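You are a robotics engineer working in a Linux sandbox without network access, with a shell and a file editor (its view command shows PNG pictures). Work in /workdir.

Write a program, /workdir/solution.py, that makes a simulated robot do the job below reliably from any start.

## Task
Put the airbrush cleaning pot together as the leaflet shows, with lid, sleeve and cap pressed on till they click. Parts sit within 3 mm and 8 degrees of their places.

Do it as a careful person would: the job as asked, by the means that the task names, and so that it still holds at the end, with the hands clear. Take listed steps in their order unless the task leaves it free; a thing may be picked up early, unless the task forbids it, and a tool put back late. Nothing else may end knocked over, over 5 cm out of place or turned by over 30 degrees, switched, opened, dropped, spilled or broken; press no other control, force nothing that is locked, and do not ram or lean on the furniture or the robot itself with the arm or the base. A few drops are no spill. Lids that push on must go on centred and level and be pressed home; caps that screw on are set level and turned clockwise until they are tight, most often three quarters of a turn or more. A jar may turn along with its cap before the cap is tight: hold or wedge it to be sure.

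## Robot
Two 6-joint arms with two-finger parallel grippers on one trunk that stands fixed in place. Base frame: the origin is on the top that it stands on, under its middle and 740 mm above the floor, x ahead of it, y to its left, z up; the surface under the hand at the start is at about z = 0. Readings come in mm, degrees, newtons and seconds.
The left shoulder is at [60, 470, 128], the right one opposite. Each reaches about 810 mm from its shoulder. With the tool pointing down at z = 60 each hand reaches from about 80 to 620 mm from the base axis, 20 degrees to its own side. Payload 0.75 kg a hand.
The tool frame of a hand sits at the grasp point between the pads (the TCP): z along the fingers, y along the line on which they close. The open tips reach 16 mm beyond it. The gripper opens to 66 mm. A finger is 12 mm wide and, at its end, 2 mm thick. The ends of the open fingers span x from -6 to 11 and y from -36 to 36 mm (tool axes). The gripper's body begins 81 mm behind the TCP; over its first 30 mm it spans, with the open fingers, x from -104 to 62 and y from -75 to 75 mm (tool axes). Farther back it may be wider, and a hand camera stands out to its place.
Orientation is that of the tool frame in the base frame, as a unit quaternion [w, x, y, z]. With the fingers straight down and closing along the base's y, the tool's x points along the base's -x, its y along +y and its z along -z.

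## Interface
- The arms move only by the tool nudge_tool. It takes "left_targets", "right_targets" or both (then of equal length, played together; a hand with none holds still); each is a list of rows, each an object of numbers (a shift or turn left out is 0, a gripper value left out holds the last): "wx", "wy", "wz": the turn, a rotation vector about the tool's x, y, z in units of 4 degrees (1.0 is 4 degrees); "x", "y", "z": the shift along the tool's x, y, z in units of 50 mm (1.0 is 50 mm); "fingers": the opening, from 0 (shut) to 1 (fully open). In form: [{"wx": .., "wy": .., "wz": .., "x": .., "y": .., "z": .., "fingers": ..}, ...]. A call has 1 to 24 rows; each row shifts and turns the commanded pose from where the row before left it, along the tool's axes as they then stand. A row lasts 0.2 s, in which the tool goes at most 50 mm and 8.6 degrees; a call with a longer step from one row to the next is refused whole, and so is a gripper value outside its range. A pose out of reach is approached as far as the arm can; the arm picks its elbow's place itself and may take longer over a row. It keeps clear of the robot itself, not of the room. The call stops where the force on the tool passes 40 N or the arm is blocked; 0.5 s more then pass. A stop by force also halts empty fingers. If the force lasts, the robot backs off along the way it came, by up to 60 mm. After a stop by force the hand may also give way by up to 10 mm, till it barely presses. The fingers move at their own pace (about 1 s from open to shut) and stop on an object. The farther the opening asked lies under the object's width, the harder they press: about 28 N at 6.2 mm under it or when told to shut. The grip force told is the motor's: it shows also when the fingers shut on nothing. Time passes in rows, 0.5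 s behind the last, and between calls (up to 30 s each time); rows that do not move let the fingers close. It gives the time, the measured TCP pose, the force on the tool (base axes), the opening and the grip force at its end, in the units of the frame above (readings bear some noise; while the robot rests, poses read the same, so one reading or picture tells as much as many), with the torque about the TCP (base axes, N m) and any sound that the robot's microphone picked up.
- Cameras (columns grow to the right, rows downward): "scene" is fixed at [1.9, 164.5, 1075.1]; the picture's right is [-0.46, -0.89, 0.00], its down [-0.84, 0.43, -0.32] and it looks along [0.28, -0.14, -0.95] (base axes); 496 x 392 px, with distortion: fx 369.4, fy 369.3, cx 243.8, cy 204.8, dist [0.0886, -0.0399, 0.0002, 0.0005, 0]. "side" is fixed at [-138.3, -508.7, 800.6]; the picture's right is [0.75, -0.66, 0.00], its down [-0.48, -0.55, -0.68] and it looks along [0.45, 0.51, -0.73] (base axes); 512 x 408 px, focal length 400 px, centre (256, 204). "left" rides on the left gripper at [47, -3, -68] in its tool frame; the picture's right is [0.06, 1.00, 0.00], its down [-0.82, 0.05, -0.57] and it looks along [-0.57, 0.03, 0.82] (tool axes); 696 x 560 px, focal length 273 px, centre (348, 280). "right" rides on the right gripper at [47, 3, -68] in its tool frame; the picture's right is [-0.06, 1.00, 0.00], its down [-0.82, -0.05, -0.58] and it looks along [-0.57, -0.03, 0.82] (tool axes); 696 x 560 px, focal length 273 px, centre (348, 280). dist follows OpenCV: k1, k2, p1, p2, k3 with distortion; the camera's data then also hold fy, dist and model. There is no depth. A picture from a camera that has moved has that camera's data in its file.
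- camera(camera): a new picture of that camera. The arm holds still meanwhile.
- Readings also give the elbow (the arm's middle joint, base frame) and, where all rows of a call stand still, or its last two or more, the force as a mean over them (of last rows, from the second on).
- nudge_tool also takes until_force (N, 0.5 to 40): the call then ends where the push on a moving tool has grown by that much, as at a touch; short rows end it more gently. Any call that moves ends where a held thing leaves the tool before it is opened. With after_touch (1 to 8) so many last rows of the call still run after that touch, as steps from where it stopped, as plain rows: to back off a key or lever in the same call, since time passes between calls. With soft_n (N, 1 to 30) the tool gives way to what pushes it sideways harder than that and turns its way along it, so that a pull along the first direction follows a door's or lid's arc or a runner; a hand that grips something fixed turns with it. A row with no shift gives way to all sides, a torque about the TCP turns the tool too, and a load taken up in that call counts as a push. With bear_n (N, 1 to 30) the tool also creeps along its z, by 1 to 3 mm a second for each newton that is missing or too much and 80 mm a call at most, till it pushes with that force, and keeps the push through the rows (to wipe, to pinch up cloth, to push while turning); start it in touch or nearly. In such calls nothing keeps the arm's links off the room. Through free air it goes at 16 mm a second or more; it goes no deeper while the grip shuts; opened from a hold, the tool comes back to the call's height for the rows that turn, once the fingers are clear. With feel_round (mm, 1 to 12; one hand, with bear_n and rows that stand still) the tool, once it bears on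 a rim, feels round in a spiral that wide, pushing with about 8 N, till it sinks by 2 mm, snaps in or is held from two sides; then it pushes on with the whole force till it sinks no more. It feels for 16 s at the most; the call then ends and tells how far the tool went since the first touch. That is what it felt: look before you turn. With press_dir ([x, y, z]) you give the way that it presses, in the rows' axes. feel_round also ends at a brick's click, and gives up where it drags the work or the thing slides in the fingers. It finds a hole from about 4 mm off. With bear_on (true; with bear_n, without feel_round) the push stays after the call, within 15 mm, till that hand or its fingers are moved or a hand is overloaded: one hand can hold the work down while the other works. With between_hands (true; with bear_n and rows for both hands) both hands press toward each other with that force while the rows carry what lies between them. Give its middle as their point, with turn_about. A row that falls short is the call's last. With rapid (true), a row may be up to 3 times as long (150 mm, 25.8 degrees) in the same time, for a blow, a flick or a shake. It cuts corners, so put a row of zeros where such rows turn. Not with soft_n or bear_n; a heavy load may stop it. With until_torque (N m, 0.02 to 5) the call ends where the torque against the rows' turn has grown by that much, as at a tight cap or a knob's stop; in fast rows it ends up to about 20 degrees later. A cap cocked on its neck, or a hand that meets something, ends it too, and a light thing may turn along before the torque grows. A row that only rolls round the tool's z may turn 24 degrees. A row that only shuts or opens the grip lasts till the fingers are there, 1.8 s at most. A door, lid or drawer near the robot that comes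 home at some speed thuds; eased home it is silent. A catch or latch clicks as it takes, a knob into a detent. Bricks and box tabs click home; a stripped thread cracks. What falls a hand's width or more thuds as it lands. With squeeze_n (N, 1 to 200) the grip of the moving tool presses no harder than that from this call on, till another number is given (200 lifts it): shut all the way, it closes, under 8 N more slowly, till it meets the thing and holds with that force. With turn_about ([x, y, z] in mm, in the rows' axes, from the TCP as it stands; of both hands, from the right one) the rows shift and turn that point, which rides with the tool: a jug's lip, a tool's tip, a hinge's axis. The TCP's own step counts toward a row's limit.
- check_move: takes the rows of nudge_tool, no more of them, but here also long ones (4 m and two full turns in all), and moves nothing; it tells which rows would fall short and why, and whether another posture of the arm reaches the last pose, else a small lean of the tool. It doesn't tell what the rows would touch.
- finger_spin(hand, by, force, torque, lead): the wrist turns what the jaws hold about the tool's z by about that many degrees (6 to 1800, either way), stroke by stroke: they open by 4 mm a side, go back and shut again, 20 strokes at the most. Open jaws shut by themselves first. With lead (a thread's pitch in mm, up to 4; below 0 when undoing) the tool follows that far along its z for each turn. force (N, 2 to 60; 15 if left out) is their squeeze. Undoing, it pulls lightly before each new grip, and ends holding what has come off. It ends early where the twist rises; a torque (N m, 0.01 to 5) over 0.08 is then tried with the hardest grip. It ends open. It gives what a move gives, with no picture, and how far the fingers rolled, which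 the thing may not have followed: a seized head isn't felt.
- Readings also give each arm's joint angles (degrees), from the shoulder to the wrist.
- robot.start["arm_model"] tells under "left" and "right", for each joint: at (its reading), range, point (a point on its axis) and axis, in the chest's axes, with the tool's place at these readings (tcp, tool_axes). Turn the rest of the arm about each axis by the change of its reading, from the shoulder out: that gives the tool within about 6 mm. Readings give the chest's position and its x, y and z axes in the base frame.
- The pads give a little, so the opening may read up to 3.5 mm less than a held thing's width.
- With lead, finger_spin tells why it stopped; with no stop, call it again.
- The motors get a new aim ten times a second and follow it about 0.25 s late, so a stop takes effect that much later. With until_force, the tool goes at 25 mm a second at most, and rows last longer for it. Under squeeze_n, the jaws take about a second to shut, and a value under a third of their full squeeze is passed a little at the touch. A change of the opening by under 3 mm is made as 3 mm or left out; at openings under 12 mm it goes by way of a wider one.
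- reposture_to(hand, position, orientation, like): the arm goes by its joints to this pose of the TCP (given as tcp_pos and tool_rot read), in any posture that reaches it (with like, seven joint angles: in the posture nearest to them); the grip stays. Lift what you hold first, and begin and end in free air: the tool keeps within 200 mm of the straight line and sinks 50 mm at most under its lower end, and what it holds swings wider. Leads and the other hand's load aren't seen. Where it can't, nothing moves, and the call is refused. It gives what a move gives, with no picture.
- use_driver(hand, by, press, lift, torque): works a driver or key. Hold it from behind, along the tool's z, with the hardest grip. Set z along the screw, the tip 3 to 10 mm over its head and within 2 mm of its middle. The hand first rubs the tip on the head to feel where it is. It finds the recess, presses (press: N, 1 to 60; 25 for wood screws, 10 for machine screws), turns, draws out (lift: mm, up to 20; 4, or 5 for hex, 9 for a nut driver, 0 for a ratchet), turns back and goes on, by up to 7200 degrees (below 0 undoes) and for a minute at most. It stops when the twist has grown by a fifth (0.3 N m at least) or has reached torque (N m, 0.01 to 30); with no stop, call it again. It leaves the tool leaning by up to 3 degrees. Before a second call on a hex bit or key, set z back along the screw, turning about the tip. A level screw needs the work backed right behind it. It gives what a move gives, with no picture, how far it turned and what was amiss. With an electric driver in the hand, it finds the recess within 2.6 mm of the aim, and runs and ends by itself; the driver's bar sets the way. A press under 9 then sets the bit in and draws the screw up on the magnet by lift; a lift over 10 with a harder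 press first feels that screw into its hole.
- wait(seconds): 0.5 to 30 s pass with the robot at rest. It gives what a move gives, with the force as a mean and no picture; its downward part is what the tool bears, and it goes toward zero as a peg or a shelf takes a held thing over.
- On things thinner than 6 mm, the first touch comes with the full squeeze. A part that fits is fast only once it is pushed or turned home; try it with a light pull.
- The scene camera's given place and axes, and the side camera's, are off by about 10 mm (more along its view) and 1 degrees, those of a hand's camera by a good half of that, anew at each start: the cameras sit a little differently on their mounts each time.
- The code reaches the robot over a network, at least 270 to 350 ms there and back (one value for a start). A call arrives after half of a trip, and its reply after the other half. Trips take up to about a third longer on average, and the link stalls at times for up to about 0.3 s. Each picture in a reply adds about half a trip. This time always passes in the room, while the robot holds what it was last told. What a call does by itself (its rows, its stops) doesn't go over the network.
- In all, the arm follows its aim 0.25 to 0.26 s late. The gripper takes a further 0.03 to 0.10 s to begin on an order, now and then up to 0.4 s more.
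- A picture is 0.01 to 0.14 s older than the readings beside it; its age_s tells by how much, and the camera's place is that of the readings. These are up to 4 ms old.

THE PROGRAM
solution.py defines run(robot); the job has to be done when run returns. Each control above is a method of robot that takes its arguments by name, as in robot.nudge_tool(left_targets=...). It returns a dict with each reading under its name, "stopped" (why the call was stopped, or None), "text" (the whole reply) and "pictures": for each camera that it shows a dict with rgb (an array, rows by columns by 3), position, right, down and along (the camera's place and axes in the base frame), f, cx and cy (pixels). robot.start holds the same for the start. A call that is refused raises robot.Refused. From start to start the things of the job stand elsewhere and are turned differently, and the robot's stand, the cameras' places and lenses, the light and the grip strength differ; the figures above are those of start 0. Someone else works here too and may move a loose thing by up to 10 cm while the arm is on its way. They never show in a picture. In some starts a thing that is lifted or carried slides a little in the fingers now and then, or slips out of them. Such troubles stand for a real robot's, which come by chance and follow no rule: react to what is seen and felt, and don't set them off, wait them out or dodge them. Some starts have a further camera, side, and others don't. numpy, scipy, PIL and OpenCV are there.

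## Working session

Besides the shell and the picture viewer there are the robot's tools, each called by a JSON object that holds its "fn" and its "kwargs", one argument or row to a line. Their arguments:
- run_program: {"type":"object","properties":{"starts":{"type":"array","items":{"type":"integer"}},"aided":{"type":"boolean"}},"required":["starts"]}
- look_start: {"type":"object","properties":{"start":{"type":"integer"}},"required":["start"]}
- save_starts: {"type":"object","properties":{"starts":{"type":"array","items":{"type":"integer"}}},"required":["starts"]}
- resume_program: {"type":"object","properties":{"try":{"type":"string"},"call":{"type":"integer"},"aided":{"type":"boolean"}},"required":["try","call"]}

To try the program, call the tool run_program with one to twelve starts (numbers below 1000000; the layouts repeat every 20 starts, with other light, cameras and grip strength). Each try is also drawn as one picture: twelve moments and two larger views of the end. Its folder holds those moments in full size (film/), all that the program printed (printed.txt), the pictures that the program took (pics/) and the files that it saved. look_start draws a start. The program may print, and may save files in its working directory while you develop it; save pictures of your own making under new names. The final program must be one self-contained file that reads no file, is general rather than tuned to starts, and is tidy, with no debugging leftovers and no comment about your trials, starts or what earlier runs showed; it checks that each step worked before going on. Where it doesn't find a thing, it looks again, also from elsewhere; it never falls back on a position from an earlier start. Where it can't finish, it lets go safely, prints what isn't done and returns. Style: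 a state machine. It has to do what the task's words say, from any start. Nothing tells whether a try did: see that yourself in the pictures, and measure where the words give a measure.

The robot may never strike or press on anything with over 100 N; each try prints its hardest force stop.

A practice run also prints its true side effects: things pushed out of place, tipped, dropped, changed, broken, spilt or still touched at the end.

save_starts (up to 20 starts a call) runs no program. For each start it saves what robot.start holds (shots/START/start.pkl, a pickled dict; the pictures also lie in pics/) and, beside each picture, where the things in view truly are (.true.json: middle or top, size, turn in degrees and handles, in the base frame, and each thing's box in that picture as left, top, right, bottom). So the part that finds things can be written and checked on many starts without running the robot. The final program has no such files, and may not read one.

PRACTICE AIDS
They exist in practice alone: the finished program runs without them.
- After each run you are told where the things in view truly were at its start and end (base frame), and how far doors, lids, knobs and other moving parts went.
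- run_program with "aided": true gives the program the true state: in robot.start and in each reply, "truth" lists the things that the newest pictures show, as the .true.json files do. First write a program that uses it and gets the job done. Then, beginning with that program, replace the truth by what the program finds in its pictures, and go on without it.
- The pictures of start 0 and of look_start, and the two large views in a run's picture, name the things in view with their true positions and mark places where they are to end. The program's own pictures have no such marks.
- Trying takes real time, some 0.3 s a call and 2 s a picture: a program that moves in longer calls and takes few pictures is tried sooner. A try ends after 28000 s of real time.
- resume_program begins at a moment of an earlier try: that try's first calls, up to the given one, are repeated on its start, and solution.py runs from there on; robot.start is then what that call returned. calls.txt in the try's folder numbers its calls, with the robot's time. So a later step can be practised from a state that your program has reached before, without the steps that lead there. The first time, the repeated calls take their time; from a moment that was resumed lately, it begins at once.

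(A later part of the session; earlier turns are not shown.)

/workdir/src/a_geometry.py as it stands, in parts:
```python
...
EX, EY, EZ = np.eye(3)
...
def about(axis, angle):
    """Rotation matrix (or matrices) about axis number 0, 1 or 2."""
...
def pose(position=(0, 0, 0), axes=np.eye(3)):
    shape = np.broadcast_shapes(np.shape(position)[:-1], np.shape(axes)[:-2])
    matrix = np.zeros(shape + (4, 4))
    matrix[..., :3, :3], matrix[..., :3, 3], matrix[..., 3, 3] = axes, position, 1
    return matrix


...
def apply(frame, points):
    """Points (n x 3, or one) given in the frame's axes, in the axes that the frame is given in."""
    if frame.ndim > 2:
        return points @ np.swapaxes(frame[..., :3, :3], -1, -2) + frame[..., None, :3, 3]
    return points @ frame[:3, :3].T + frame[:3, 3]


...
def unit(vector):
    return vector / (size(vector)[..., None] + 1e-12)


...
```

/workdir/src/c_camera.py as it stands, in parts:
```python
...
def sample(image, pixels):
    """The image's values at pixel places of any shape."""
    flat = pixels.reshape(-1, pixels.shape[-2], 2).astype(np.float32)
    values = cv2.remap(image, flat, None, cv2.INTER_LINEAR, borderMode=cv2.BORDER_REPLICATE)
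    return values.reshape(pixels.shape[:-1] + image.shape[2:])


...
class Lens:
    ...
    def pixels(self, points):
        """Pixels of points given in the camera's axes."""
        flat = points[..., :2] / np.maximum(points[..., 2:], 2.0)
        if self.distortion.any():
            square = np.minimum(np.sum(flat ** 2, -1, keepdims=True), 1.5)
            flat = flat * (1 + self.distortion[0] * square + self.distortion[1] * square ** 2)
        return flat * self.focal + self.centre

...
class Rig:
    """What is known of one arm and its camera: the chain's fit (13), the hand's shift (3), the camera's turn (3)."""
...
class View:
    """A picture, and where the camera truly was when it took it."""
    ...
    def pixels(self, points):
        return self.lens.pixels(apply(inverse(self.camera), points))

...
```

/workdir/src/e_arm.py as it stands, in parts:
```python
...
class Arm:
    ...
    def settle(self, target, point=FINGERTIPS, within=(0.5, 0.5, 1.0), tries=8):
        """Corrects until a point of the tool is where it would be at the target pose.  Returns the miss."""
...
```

```bash
cd /workdir && cat src/d_calibration.py src/e_arm.py my/dev.py my/e4.py my/ld.py
```

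```text
# ---------------------------------------------------------------------------- calibration on the board's grain

class Grain:
    """The board's fine texture in one view, as it would look from straight above."""

    def __init__(self, view, middle, scale, half):
        self.view, self.scale, self.half = view, scale, half
        self.corner = middle[:2] - (190, 380)
        shape = (int(380 / scale), int(760 / scale))
        camera = view.camera
        plane = np.c_[EX * scale, EY * scale, np.r_[self.corner, BOARD_Z] - camera[:3, 3]]
        self.warp = view.lens.matrix @ camera[:3, :3].T @ plane
        shade = np.log(blur(view.rgb.astype(np.float32), 0.6 * scale) + 10)
        shade = cv2.warpPerspective(shade, self.warp, shape, flags=cv2.INTER_LINEAR | cv2.WARP_INVERSE_MAP)
        mask = cv2.warpPerspective(view.wood(), self.warp, shape, flags=cv2.INTER_NEAREST | cv2.WARP_INVERSE_MAP)
        depth = self.warp[2, 0] * np.arange(shape[0]) + self.warp[2, 1] * np.arange(shape[1])[:, None] + self.warp[2, 2]
        mask = (mask * (depth > 20) * (depth < 380)).astype(np.float32)
        fine, broad = (blur(shade * mask[..., None], width) / (blur(mask, width)[..., None] + 1e-3) for width in (1, 5))
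        self.image = (fine - broad) * mask[..., None]
        self.inner = cv2.erode(mask, np.ones((2 * half + 1,) * 2, np.uint8), borderValue=0) > 0
        detail = sum(cv2.cornerMinEigenVal(channel, half) for channel in cv2.split(self.image)) * self.inner
        tops = (detail == cv2.dilate(detail, np.ones((half + 1,) * 2, np.uint8))) & (detail > 1e-5)
        self.spots = np.argwhere(tops)[np.argsort(-detail[tops])]

    def pixels(self, places):
        return cv2.perspectiveTransform(places[None].astype(float), self.warp)[0]

    def match(self, other, reach, count):
        """Pixels of the same spots of the board in this view and the other one, or None."""
        half, span = self.half, self.half + reach
        padded = cv2.copyMakeBorder(other.image, span, span, span, span, cv2.BORDER_CONSTANT)
        here, there = [], []
        for row, column in self.spots[other.inner[tuple(self.spots.T)]][:count]:
            patch = self.image[row - half:row + half + 1, column - half:column + half + 1]
            scores = cv2.matchTemplate(padded[row:row + 2 * span + 1, column:column + 2 * span + 1], patch,
                                       cv2.TM_CCOEFF_NORMED)
            _, best, _, (u, v) = cv2.minMaxLoc(scores)
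            if best < 0.5 or min(u, v) == 0 or max(u, v) == 2 * reach:
                continue
            s = scores[v - 1:v + 2, u - 1:u + 2]
            mixed = (s[2, 2] + s[0, 0] - s[0, 2] - s[2, 0]) / 4
            curve = np.array([[s[1, 2] + s[1, 0] - 2 * best, mixed], [mixed, s[2, 1] + s[0, 1] - 2 * best]])
            if np.linalg.det(curve) > 1e-6:
                fraction = -np.linalg.solve(curve, [s[1, 2] - s[1, 0], s[2, 1] - s[0, 1]]) / 2
                here.append((column, row))
                there.append(np.array([column + u, row + v]) - reach + np.clip(fraction, -1, 1))
        if len(here) < 10:
            return None
        here, there = np.array(here, float), np.array(there)
        agree = cv2.findHomography(here, there, cv2.RANSAC, 1.5)[1]
        if agree is None or agree.sum() < max(9, 0.3 * len(here)):
            return None
        agree = agree.ravel() > 0
        return self.view, other.view, self.pixels(here[agree]), other.pixels(there[agree])


class Calibration:
    """Fits both arms' joint offsets and camera mounts so that all pictures of the board agree."""

    JITTER = np.array([0.15] * 3 + [0.03] * 3)

    def __init__(self, rigs, middle):
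        self.rigs, self.middle = rigs, middle
        self.grains, self.ties = [], []

    def begin(self, views):
        """Calibrates from scratch, coarse and then fine.  True if both arms are well tied in."""
        for scale, half, reach, count in ((1.6, 11, 34, 40), (1.2, 11, 8, 50), (0.7, 13, 5, 90)):
            self.grains = [Grain(view, self.middle, scale, half) for view in views]
            pairs = {tuple(sorted(pair)) for first, grain in enumerate(self.grains)
                     for pair in itertools.product([first], self.partners(grain))}
            ties = [self.grains[first].match(self.grains[second], reach, count) for first, second in sorted(pairs)]
            self.ties = [tie for tie in ties if tie]
            if not self.ties:
                return False
            miss = self.solve(6, scale)
        tied = [view.rig for view in self.views()]
        across = sum(first.rig is not second.rig for first, second, _, _ in self.ties)
        return miss < 0.6 and across >= 2 and all(tied.count(rig) >= 5 for rig in self.rigs)

    def add(self, view):
        """Ties a later picture in, which sharpens the fit for the posture that it was taken in."""
        grain = Grain(view, self.middle, self.grains[0].scale, self.grains[0].half)
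        ties = [grain.match(self.grains[index], 7, 60) for index in self.partners(grain)]
        if any(ties):
            self.ties += [tie for tie in ties if tie]
            self.solve(2, grain.scale)

    def partners(self, grain):
        """Indices of the views that share most of the board with this one, for each arm."""
        chosen = []
        for rig in self.rigs:
            shared = [(other.inner[tuple(grain.spots.T)].sum(), index) for index, other in enumerate(self.grains)
                      if other.view.rig is rig and other is not grain]
            best = sorted(shared, reverse=True)[:3 if rig is grain.view.rig else 1]
            chosen += [index for count, index in best if count >= 12]
        return chosen

    def views(self):
        return list(dict.fromkeys(view for tie in self.ties for view in tie[:2]))

    def solve(self, rounds, scale):
        views = self.views()
        count, width = len(views), len(Rig.SPREAD)
        spread = np.r_[np.tile(Rig.SPREAD, 2), np.tile(self.JITTER, count)]
        for left in range(rounds, 0, -1):
            normal, pull, miss = self.normal_equations(views, 0.7 * scale * left)
            chain = np.hstack([np.zeros((6 * count, 2 * width)), np.eye(6 * count)])
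            for index, rig in enumerate(self.rigs):
                own = [i for i, view in enumerate(views) if view.rig is rig]
                if own:
                    rows = (6 * np.array(own)[:, None] + np.arange(6)).ravel()
                    chain[rows, index * width:(index + 1) * width] = self.slopes(rig, [views[i] for i in own])
            values = np.concatenate([rig.values for rig in self.rigs] + [view.jitter for view in views])
            values += np.linalg.solve(chain.T @ normal @ chain + np.diag(spread ** -2.0),
                                      chain.T @ pull - values / spread ** 2)
            for rig, own in zip(self.rigs, values[:2 * width].reshape(2, -1)):
                rig.values = own
            for view, own in zip(views, values[2 * width:].reshape(-1, 6)):
                view.jitter = own
        return miss

    @staticmethod
    def slopes(rig, views):
        """How each view's camera shifts and turns with each of the rig's values."""
        joints = np.array([view.joints for view in views])
        now = rig.camera(joints)
        columns = []
        for step in np.eye(len(rig.values)) * 0.01:
            moved = rig.camera(joints, rig.values + step)
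            twist = turn_of(moved[:, :3, :3] @ np.swapaxes(now[:, :3, :3], 1, 2))
            columns.append(np.hstack([moved[:, :3, 3] - now[:, :3, 3], twist]).ravel() / 0.01)
        return np.array(columns).T

    def normal_equations(self, views, softness):
        """For the camera poses: a spot seen in one view, carried over the board into another, must meet itself."""
        cameras = {view: view.camera for view in views}
        normal, pull, misses = np.zeros((6 * len(views),) * 2), np.zeros(6 * len(views)), []
        for first, second, here, there in self.ties:
            rays = first.lens.rays(here) @ cameras[first][:3, :3].T
            out = rays * (BOARD_Z - cameras[first][2, 3]) / rays[:, 2:]
            back = cameras[first][:3, 3] + out - cameras[second][:3, 3]
            local = back @ cameras[second][:3, :3]
            miss = there - second.lens.pixels(local)
            by_local = np.concatenate([np.tile(np.eye(2), (len(here), 1, 1)), -local[:, :2, None] / local[:, 2:, None]], 2)
            by_spot = by_local * (second.lens.focal / local[:, 2:])[..., None] @ cameras[second][:3, :3].T
            by_first = by_spot @ (np.eye(3) - out[:, :, None] * EZ / out[:, 2:, None])
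            slopes = np.concatenate([by_first, np.radians(np.cross(out[:, None], by_first)),
                                     -by_spot, np.radians(np.cross(by_spot, back[:, None]))], 2).reshape(-1, 12)
            trust = np.repeat(1 / (softness ** 2 + np.sum(miss ** 2, 1)), 2)
            index = np.r_[np.arange(6) + 6 * views.index(first), np.arange(6) + 6 * views.index(second)]
            normal[np.ix_(index, index)] += slopes.T @ (slopes * trust[:, None])
            pull[index] += slopes.T @ (miss.ravel() * trust)
            misses.append(size(miss))
        return normal, pull, np.median(np.concatenate(misses))


# ---------------------------------------------------------------------------- moving the arms

class Trouble(Exception):
    """A step has not worked."""


class Link:
    """The robot, with its latest readings and all that it has heard."""

    def __init__(self, robot):
        self.robot, self.reply, self.heard = robot, robot.start, []

    def call(self, control, **arguments):
        try:
            reply = getattr(self.robot, control)(**arguments)
        except self.robot.Refused as refusal:
            raise Trouble(f"{control} was refused: {refusal}") from refusal
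        if "time" in reply:
            self.reply = reply
        self.heard += [line for line in reply["text"].splitlines() if line.startswith("sound")]
        return reply

    def picture(self, camera):
        return self.call("camera", camera=camera)["pictures"][camera]


class Arm:
    """Moves one arm to true poses, making up for the droop and the friction of its joints."""

    FRICTION = np.array([0.19, 0.92, 0.42, 0.14, 0.21, 0.21])
    DROOP = np.array([0.0, 1.3, 0.7, 0.0, 0.0, 0.0]) / 500

    def __init__(self, link, side):
        self.link, self.side = link, side
        self.rig = Rig(link.reply, side)
        self.chain = self.rig.chain
        self.play = np.zeros(6)
        self.aim = self.joints - self.droop(self.joints)

    @property
    def joints(self):
        return self.chain.joints(read_pose(self.link.reply, self.side))

    @property
    def tool(self):
        return self.rig.tool(self.joints)

    @property
    def opening(self):
        return self.link.reply[self.side + "_grip_width"]

    @property
    def force(self):
        return np.array(self.link.reply[self.side + "_wrist_force"])

    def droop(self, joints):
        elbow, _, tool = self.chain.links(joints)
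        lever = size(tool[:2, 3] - self.chain.shoulder[:2])
        return self.DROOP * (0, lever, lever - (elbow - self.chain.shoulder) @ about(2, joints[0])[:, 0], 0, 0, 0)

    def look(self):
        return View(self.link.picture(self.side), self.rig, self.opening)

    def send(self, aims, pace=1.0, pause=0, **options):
        """Leads the command through these joint angles.  Returns why it was stopped, or None."""
        path = [self.aim]
        for aim in aims:
            probes = self.chain.tool(np.linspace(path[-1], aim, 9))
            steps = np.array([gap(*pair) for pair in zip(probes, probes[1:])]).max(0) * 8
            path += list(np.linspace(path[-1], aim, 1 + max(1, int(np.ceil(max(steps / (36, 7)) / pace))))[1:])
        path += path[-1:] * pause
        rows = rows_along(self.chain.tool(np.array(path)))
        for first in range(0, len(rows), 24):
            reply = self.link.call("nudge_tool", **{self.side + "_targets": rows[first:first + 24]}, **options)
            if reply["stopped"]:
                self.play = np.zeros(6)
                self.aim = self.joints - self.droop(self.joints)
                return reply["stopped"]
        self.aim = path[-1]
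        return None

    def follow(self, path, pace=1.0, pause=1):
        """Moves in free air through these joint readings."""
        aims, last, play = [], self.joints, self.play
        for joints in path:
            way = np.clip((joints - last) / 0.06, -1, 1)
            play = play + np.abs(way) * (np.sign(way) * self.FRICTION - play)
            aims.append(joints - self.droop(joints) + play)
            step, last = joints - last, joints
        stopped = self.send(aims, pace, pause)
        if stopped:
            raise Trouble(f"the {self.side} arm was stopped: {stopped}")
        wound = np.clip(self.aim + self.droop(self.joints) - self.joints, -self.FRICTION, self.FRICTION)
        self.play = np.where(np.abs(step) > 1.0, np.sign(step) * self.FRICTION, wound)
        self.aim = self.joints - self.droop(self.joints) + self.play

    def line(self, target, pace=1.0, pause=1):
        """Moves the tool straight to a pose."""
        start = self.tool
        count = 1 + int(max(np.array(gap(start, target)) / (15, 6)))
        self.follow(self.rig.joints(between(start, target, np.arange(1, count + 1) / count)), pace, pause)

    def settle(self, target, point=FINGERTIPS, within=(0.5, 0.5, 1.0), tries=8):
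        """Corrects until a point of the tool is where it would be at the target pose.  Returns the miss."""
        for left in range(tries, -1, -1):
            tool = self.tool
            miss = apply(target, point) - apply(tool, point)
            twist = turn_of(target[:3, :3] @ tool[:3, :3].T)
            if not left or size(miss / within) < 1 and size(twist) < 1.0:
                return miss
            slopes = self.chain.jacobian(self.joints, point)
            if size(twist) > 0.8:
                step = np.linalg.solve(slopes, np.r_[miss, twist])
            else:
                step = np.r_[np.linalg.solve(slopes[:3, :3], miss), 0, 0, 0]
            self.follow([self.joints + step], pause=0)

    def fingers(self, opening, **options):
        self.link.call("nudge_tool", **{self.side + "_targets": [{"fingers": opening / OPEN}]}, **options)


import pickle, os, time
np.set_printoptions(precision=2, suppress=True, linewidth=160)
class Dev:
    def __init__(s,robot):
        s.r=robot; s.last=robot.start; s.shots=[]; s.calls=[]; s.start=dict(robot.start)
        s.ch={h:Chain(robot.start,h) for h in SIDES}
        s.qc={h:s.ch[h].joints(read_pose(s.last,h)) for h in SIDES}
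    def q(s,h): return s.ch[h].joints(read_pose(s.last,h))
    def goq(s,h,q,still=1,tag='',**kw):
        c=s.ch[h]; q0=s.qc[h]
        for n in range(1,200):
            P=c.tool(q0+np.linspace(0,1,n+1)[:,None]*(q-q0))
            g=np.array([gap(a,b) for a,b in zip(P[:-1],P[1:])])
            if g[:,0].max()<30 and g[:,1].max()<6: break
        rows=rows_along(P)+[dict(x=0.)]*still
        for i in range(0,len(rows),24):
            s.last=s.r.nudge_tool(**{h+'_targets':rows[i:i+24]},**kw)
            if s.last['stopped']: print('STOP',s.last['stopped']); break
        s.qc[h]=q.copy(); s.calls.append((tag,h,q.copy(),s.q(h),{k:v for k,v in s.last.items() if k!='pictures'}))
    def go(s,h,T,**kw): s.goq(h,s.ch[h].joints(T),**kw)
    def grip(s,h,mm,**kw): s.last=s.r.nudge_tool(**{h+'_targets':[dict(fingers=mm/66)]},**kw)
    def shot(s,c,tag=''):
        r=s.r.camera(camera=c); p=r['pictures'][c]
        s.shots.append(dict(tag=tag,cam=c,pic=p,read={k:v for k,v in s.last.items() if k!='pictures'},truth=r.get('truth'))); return p
    def save(s): pickle.dump(dict(start=s.start,shots=s.shots,calls=s.calls),open('log.pkl','wb'))
def calib(robot,link,arms,mid,log):
    for a in arms:
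        sg=1 if a.side=='left' else -1
        a.line(shifted(a.tool,[0,0,max(0,260-a.tool[2,3])])); a.follow([a.rig.joints(pose([260,400*sg,260],hand_axes(-20*sg)))])
    V=[]
    for a in arms:
        sg=1 if a.side=='left' else -1; vs=[]
        for dx,dy,z,az,lean,roll in ((0,230,200,40,-10,0),(-20,190,145,-20,-22,8),(40,130,150,55,15,-10),(-40,70,150,-35,10,0),(20,10,190,0,25,12),(-10,-20,160,35,40,0),(30,110,200,10,-12,-10)):
            p=np.array([mid[0]+dx,mid[1]+sg*dy,z]); T=pose(p,hand_axes(heading(p-a.chain.shoulder)+sg*az,lean)@about(0,sg*roll))
            a.follow([a.rig.joints(T)],pause=2); vs.append(a.look())
        a.follow([a.rig.joints(pose([260,400*sg,260],hand_axes(-20*sg)))])
        log('fingers',a.rig.fit_fingers(vs)); V+=vs
    C=Calibration([a.rig for a in arms],mid); log('calib',C.begin(V),len(C.ties))
    for a in arms: log(a.rig.values)
    return C,V
def run(robot):
    f=open('log.txt','w'); log=lambda *a:print(*a,file=f,flush=True)
    link=Link(robot); arms=[Arm(link,h) for h in SIDES]
    T={t['name']:t for t in robot.start['truth']}
    mid=np.array(T['work board']['centre'])
    C,V=calib(robot,link,arms,mid,log); shots=[]
    rng=np.random.default_rng(0)
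    for a in arms:
        sg=1 if a.side=='left' else -1
        for k in range(5):
            p=np.array([mid[0]+rng.uniform(-60,60),sg*rng.uniform(-20,60),170]); G=pose(p,hand_axes(heading(p-a.chain.shoulder)+rng.uniform(-40,40),rng.uniform(20,55)))
            a.follow([a.rig.joints(shifted(G,[0,0,40])),a.rig.joints(shifted(G,[0,0,15]))]); log('arrive',apply(G,FINGERTIPS)+[0,0,15]-apply(a.tool,FINGERTIPS))
            for dz in (8,3,0,-3):
                a.line(shifted(G,[0,0,dz]),pause=0); out=[]
                for i in range(6):
                    m=a.settle(shifted(G,[0,0,dz]),tries=min(i,1)); out.append(m)
                    if size(m/(.5,.5,1))<1: break
                log('  ',dz,*out,gap(G,a.tool)[1].round(2))
        names=('pot lid','forked rest') if sg>0 else ('glass jar','rubber inlet sleeve','filter cap','felt filter')
        for n in names:
            c=np.array(T[n]['centre']); top=T[n]['foot_top_z'][1]
            for az,lean,fw,up in ((-45,0,35,32),(45,38,0,35),(-30,42,10,32),(40,-10,45,35),(0,20,25,35)):
                if n=='glass jar': fw+=25; up+=10
                az=heading(c-a.chain.shoulder)+az; p=np.r_[c[:2]+fw*about(2,az)[:2,0],top+up]; G=pose(p,hand_axes(az,lean))
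                q=a.rig.joints(shifted(G,[0,0,150-min(p[2],150)]))
                jar=np.array(T['glass jar']['centre'])
                pts=apply(G,np.array([[0,0,0],[0,60,-50],[0,-60,-50],[0,76,-80],[0,-76,-80],[60,0,-70],[-110,0,-100],[0,36,10],[0,-36,10.]]))
                if q[2]<25 or abs(q[4])<18 or ((size(pts[:,:2]-jar[:2])<75)&(pts[:,2]<112)).any(): continue
                a.follow([q]); a.line(G,pause=3); v=a.look(); C.add(v); shots.append((n,v)); log(n,v.jitter)
                a.line(shifted(G,[0,0,150-min(p[2],150)]))
        a.follow([a.rig.joints(pose([260,400*sg,260],hand_axes(-20*sg)))])
    for a in arms: log(a.rig.values)
    pickle.dump(dict(truth=T,start=dict(robot.start),rigs=[vars(a.rig)|{'chain':None} for a in arms],views=[(n,v.rig.side,v.rgb,v.told,v.jitter,v.opening) for n,v in [('cal',v) for v in V]+shots]),open('log.pkl','wb'))
import os; os.environ['OMP_NUM_THREADS']='1'; os.environ['OPENBLAS_NUM_THREADS']='1'
import glob,sys
exec(''.join(open(f).read() for f in sorted(glob.glob('/workdir/src/*.py')))+open('/workdir/my/dev.py').read())
```

```bash
cd /workdir && cat > my/lv.py <<'EOF'
exec(open('/workdir/my/ld.py').read())
def loadrun(d):
    L=pickle.load(open(d+'/log.pkl','rb')); st=L['start']; rigs={}
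    for r in L['rigs']:
        g=Rig(st,r['side']); g.finger_mount=r['finger_mount']; g.values=r['values']; rigs[r['side']]=g
    V=[]
    for n,side,rgb,told,jit,op in L['views']:
        p=dict(st['pictures'][side]); p.update(rgb=rgb,position=told[:3,3],right=told[:3,0],down=told[:3,1],along=told[:3,2])
        v=View(p,rigs[side],op); v.jitter=jit; v.name=n; V.append(v)
    return L,rigs,V
def tile(ims,w):
    h=max(i.shape[0] for i in ims); ww=max(i.shape[1] for i in ims)
    ims=[np.pad(i,((0,h-i.shape[0]),(0,ww-i.shape[1]),(0,0))) for i in ims]
    ims+= [np.zeros_like(ims[0])]*((-len(ims))%w)
    return np.vstack([np.hstack(ims[i:i+w]) for i in range(0,len(ims),w)])
def save(n,im): cv2.imwrite('/workdir/pics/'+n+'.png',np.ascontiguousarray(im[...,::-1]))
EOF
cat > my/g1.py <<'EOF'
exec(open('/workdir/my/lv.py').read())
L,rigs,V=loadrun('runs/006_start10')
for k,t in L['truth'].items(): print(k,t)
ims=[v.rgb[::-1,::-1] for v in V if v.name=='pot lid']
save('g1',tile(ims[:4],2))
EOF
python my/g1.py
```

```text
glass jar {'name': 'glass jar', 'centre': [361.0, -18.0, 57.0], 'size': [88.0, 88.0, 90.0], 'yaw': 101.0, 'tilt': 0, 'foot_top_z': [12.0, 102.0]}
forked rest {'name': 'forked rest', 'centre': [302.0, 271.0, 18.0], 'size': [12.0, 26.0, 72.0], 'yaw': -164.0, 'tilt': 90, 'foot_top_z': [12.0, 24.0]}
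felt filter {'name': 'felt filter', 'centre': [402.0, 72.0, 22.0], 'size': [24.0, 24.0, 20.0], 'yaw': -23.0, 'tilt': 0, 'foot_top_z': [12.0, 32.0]}
pot lid {'name': 'pot lid', 'centre': [318.0, 160.0, 26.0], 'size': [97.0, 97.0, 28.0], 'yaw': -89.0, 'tilt': 0, 'foot_top_z': [12.0, 40.0]}
rubber inlet sleeve {'name': 'rubber inlet sleeve', 'centre': [282.0, -120.0, 26.0], 'size': [19.0, 18.0, 27.0], 'yaw': -89.0, 'tilt': 0, 'foot_top_z': [12.0, 39.0]}
filter cap {'name': 'filter cap', 'centre': [371.0, -126.0, 24.0], 'size': [39.0, 39.0, 24.0], 'yaw': 159.0, 'tilt': 0, 'foot_top_z': [12.0, 36.0]}
work board {'name': 'work board', 'centre': [351.0, 11.0, 12.0], 'size': [680.0, 290.0, 24.0], 'yaw': -89.0, 'tilt': 0, 'foot_top_z': [0.0, 24.0]}
cleaning pot leaflet {'name': 'cleaning pot leaflet', 'centre': [633.0, -12.0, 133.0], 'size': [420.0, 193.0, 265.0], 'yaw': -90.0, 'tilt': 0, 'foot_top_z': [0.0, 265.0]}
```

View /workdir/pics/g1.png

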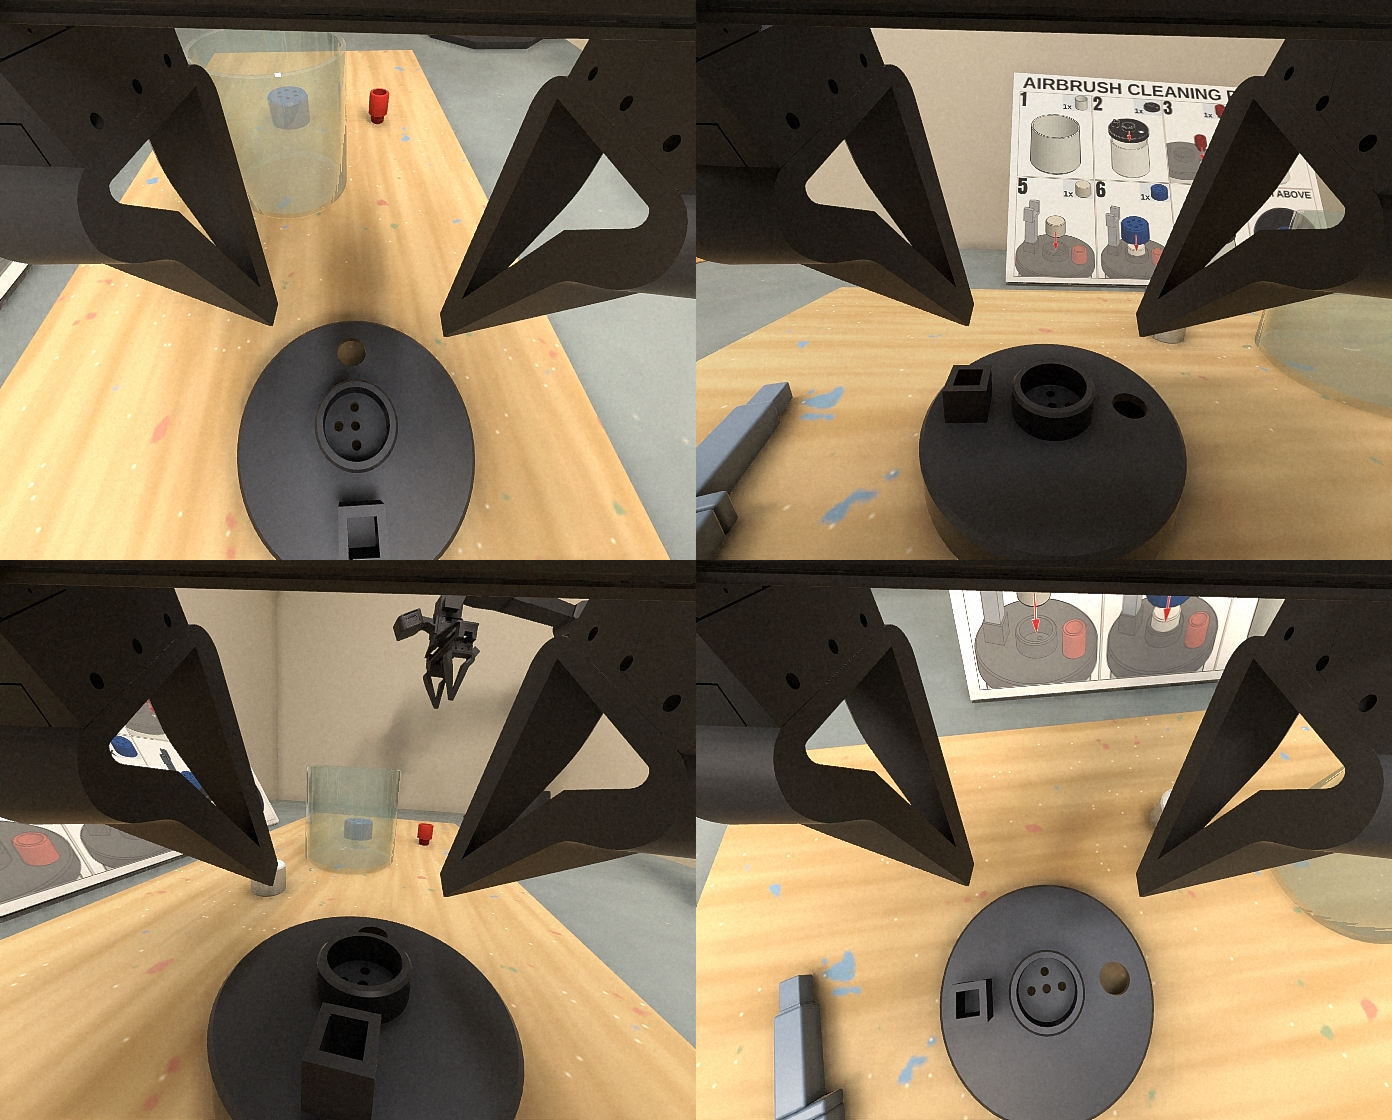

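```bash
cd /workdir && cat >> my/lv.py <<'EOF'
def rect(v,F,half,z=0,sc=8,gam=.55,grid=10):
    n=int(2*half*sc); g=(np.arange(n)+.5)/sc-half
    P=np.stack([*np.meshgrid(g,-g),np.full((n,n),z)],-1)
    im=sample(v.rgb,v.pixels(apply(F,P.reshape(-1,3))).reshape(n,n,2))
    im=(255*(im/255.)**gam).astype(np.uint8)
    for a in np.arange(-(half//grid)*grid,half,grid):
        for b in np.arange(-(half//grid)*grid,half,grid):
            cv2.drawMarker(im,(int((a+half)*sc),int((half-b)*sc)),(0,255,0) if a or b else (255,0,0),cv2.MARKER_CROSS,5)
    return im
EOF
cat > my/g1.py <<'EOF'
exec(open('/workdir/my/lv.py').read())
L,rigs,V=loadrun('runs/006_start10')
F=pose([318,160,12],about(2,-89))
vs=[v for v in V if v.name=='pot lid']
save('g1',tile([rect(vs[i],F,55,z,6) for z in (28,16) for i in (0,3,1)],3))
EOF
python my/g1.py
```

```text
(no output)
```

View /workdir/pics/g1.png

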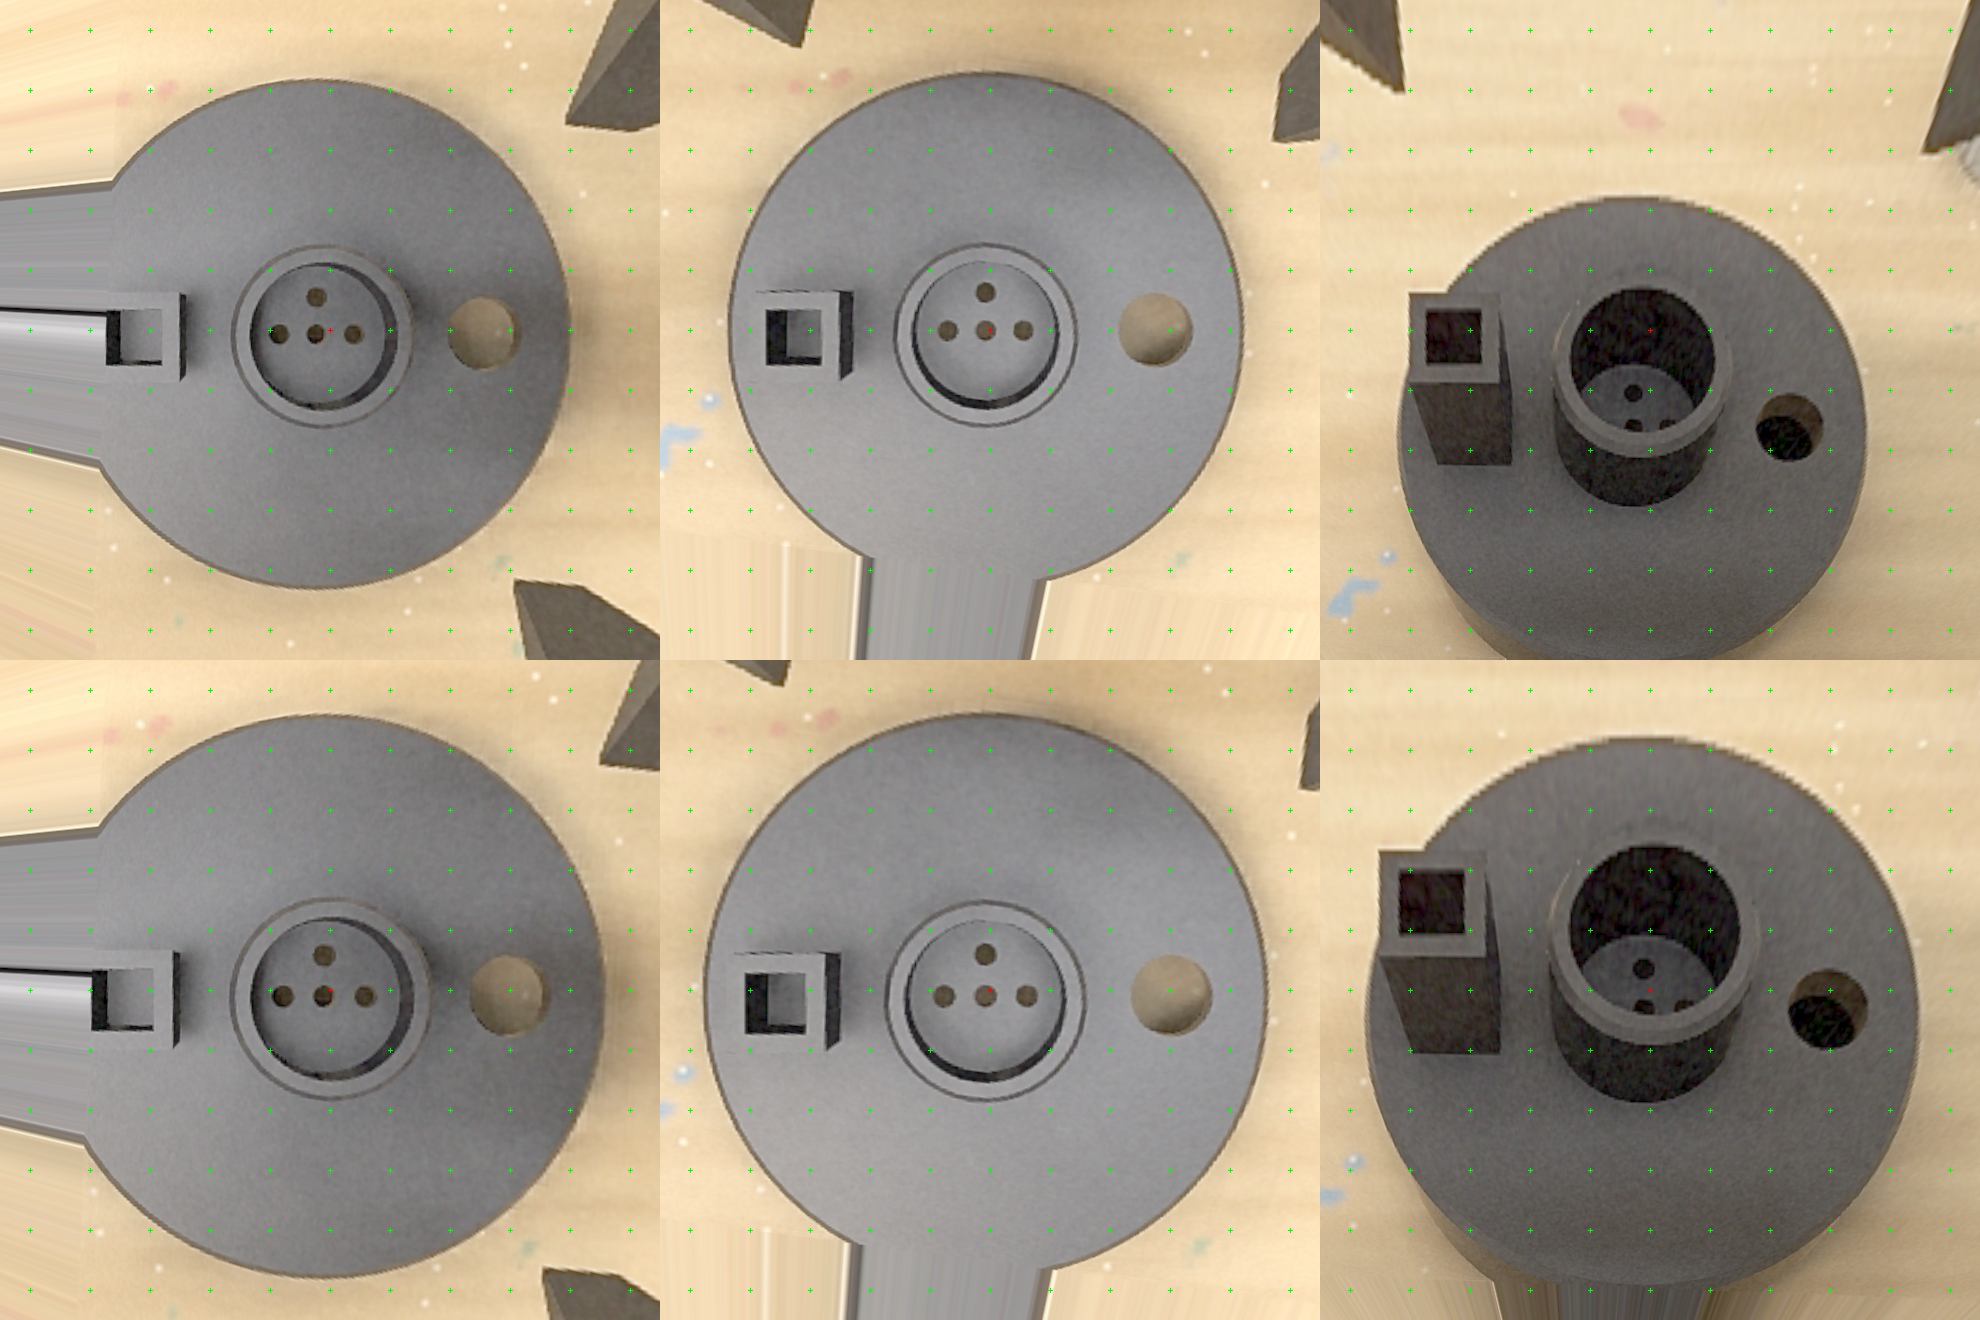

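```bash
cd /workdir && cat >> my/lv.py <<'EOF'
def crop(v,c,half,n=420,gam=.8):
    cam=v.camera; d=unit(c-cam[:3,3]); x=unit(np.cross(d,EZ)); y=np.cross(x,d)
    return rect(v,pose(c,np.c_[x,y,-d]),half,0,n/2/half,gam,1000)
EOF
cat > my/g1.py <<'EOF'
exec(open('/workdir/my/lv.py').read())
ims=[]
for d in ('runs/006_start10','runs/006_start4'):
    L,rigs,V=loadrun(d)
    for n,h in (('forked rest',45),('rubber inlet sleeve',22),('filter cap',30),('felt filter',22)):
        ims+=[crop(v,np.array(L['truth'][n]['centre']),h,320) for v in V if v.name==n]
save('g1',tile(ims,6))
EOF
python my/g1.py
```

```text
(no output)
```

View /workdir/pics/g1.png

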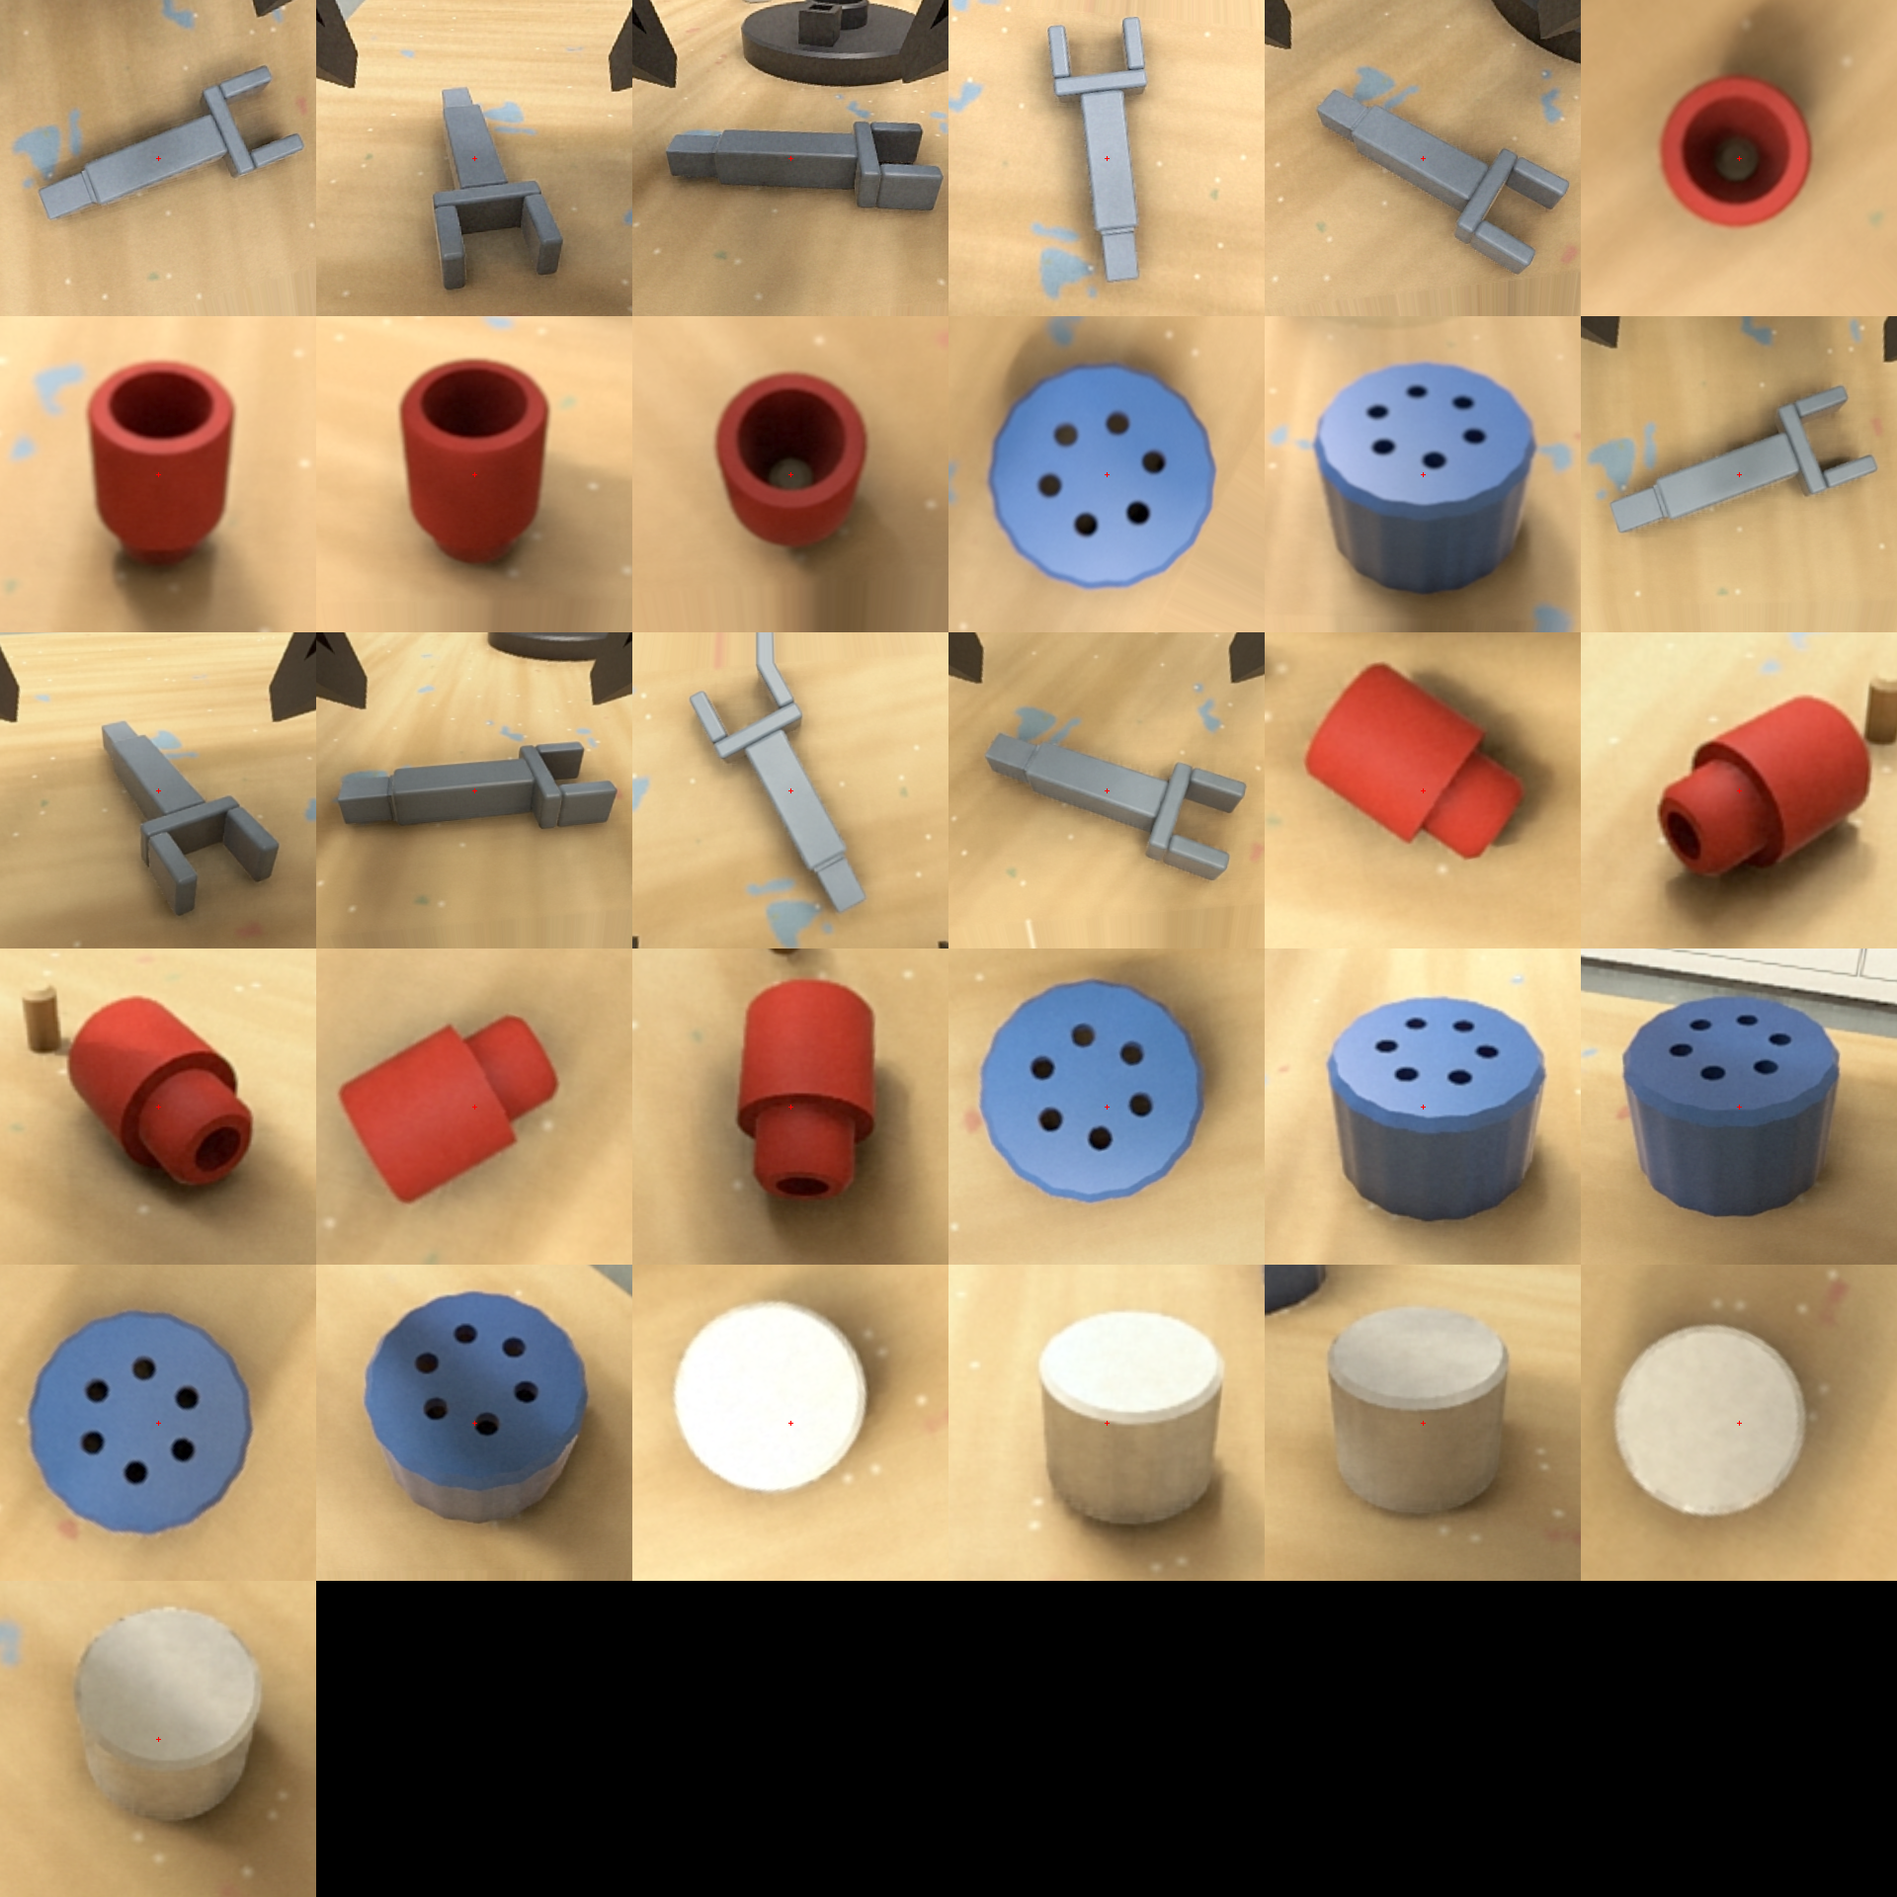

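```bash
cd /workdir
cat > my/g1.py <<'EOF'
exec(open('/workdir/my/lv.py').read())
ims=[]
for d in ('runs/006_start10','runs/006_start4'):
    L,rigs,V=loadrun(d)
    ims+=[v.rgb[::-1,::-1][:,70:-70] for v in V if v.name=='glass jar'][:3]
save('g1',tile(ims,3))
EOF
python my/g1.py; ls -t pics | head -40
```

```text
g1.png
```

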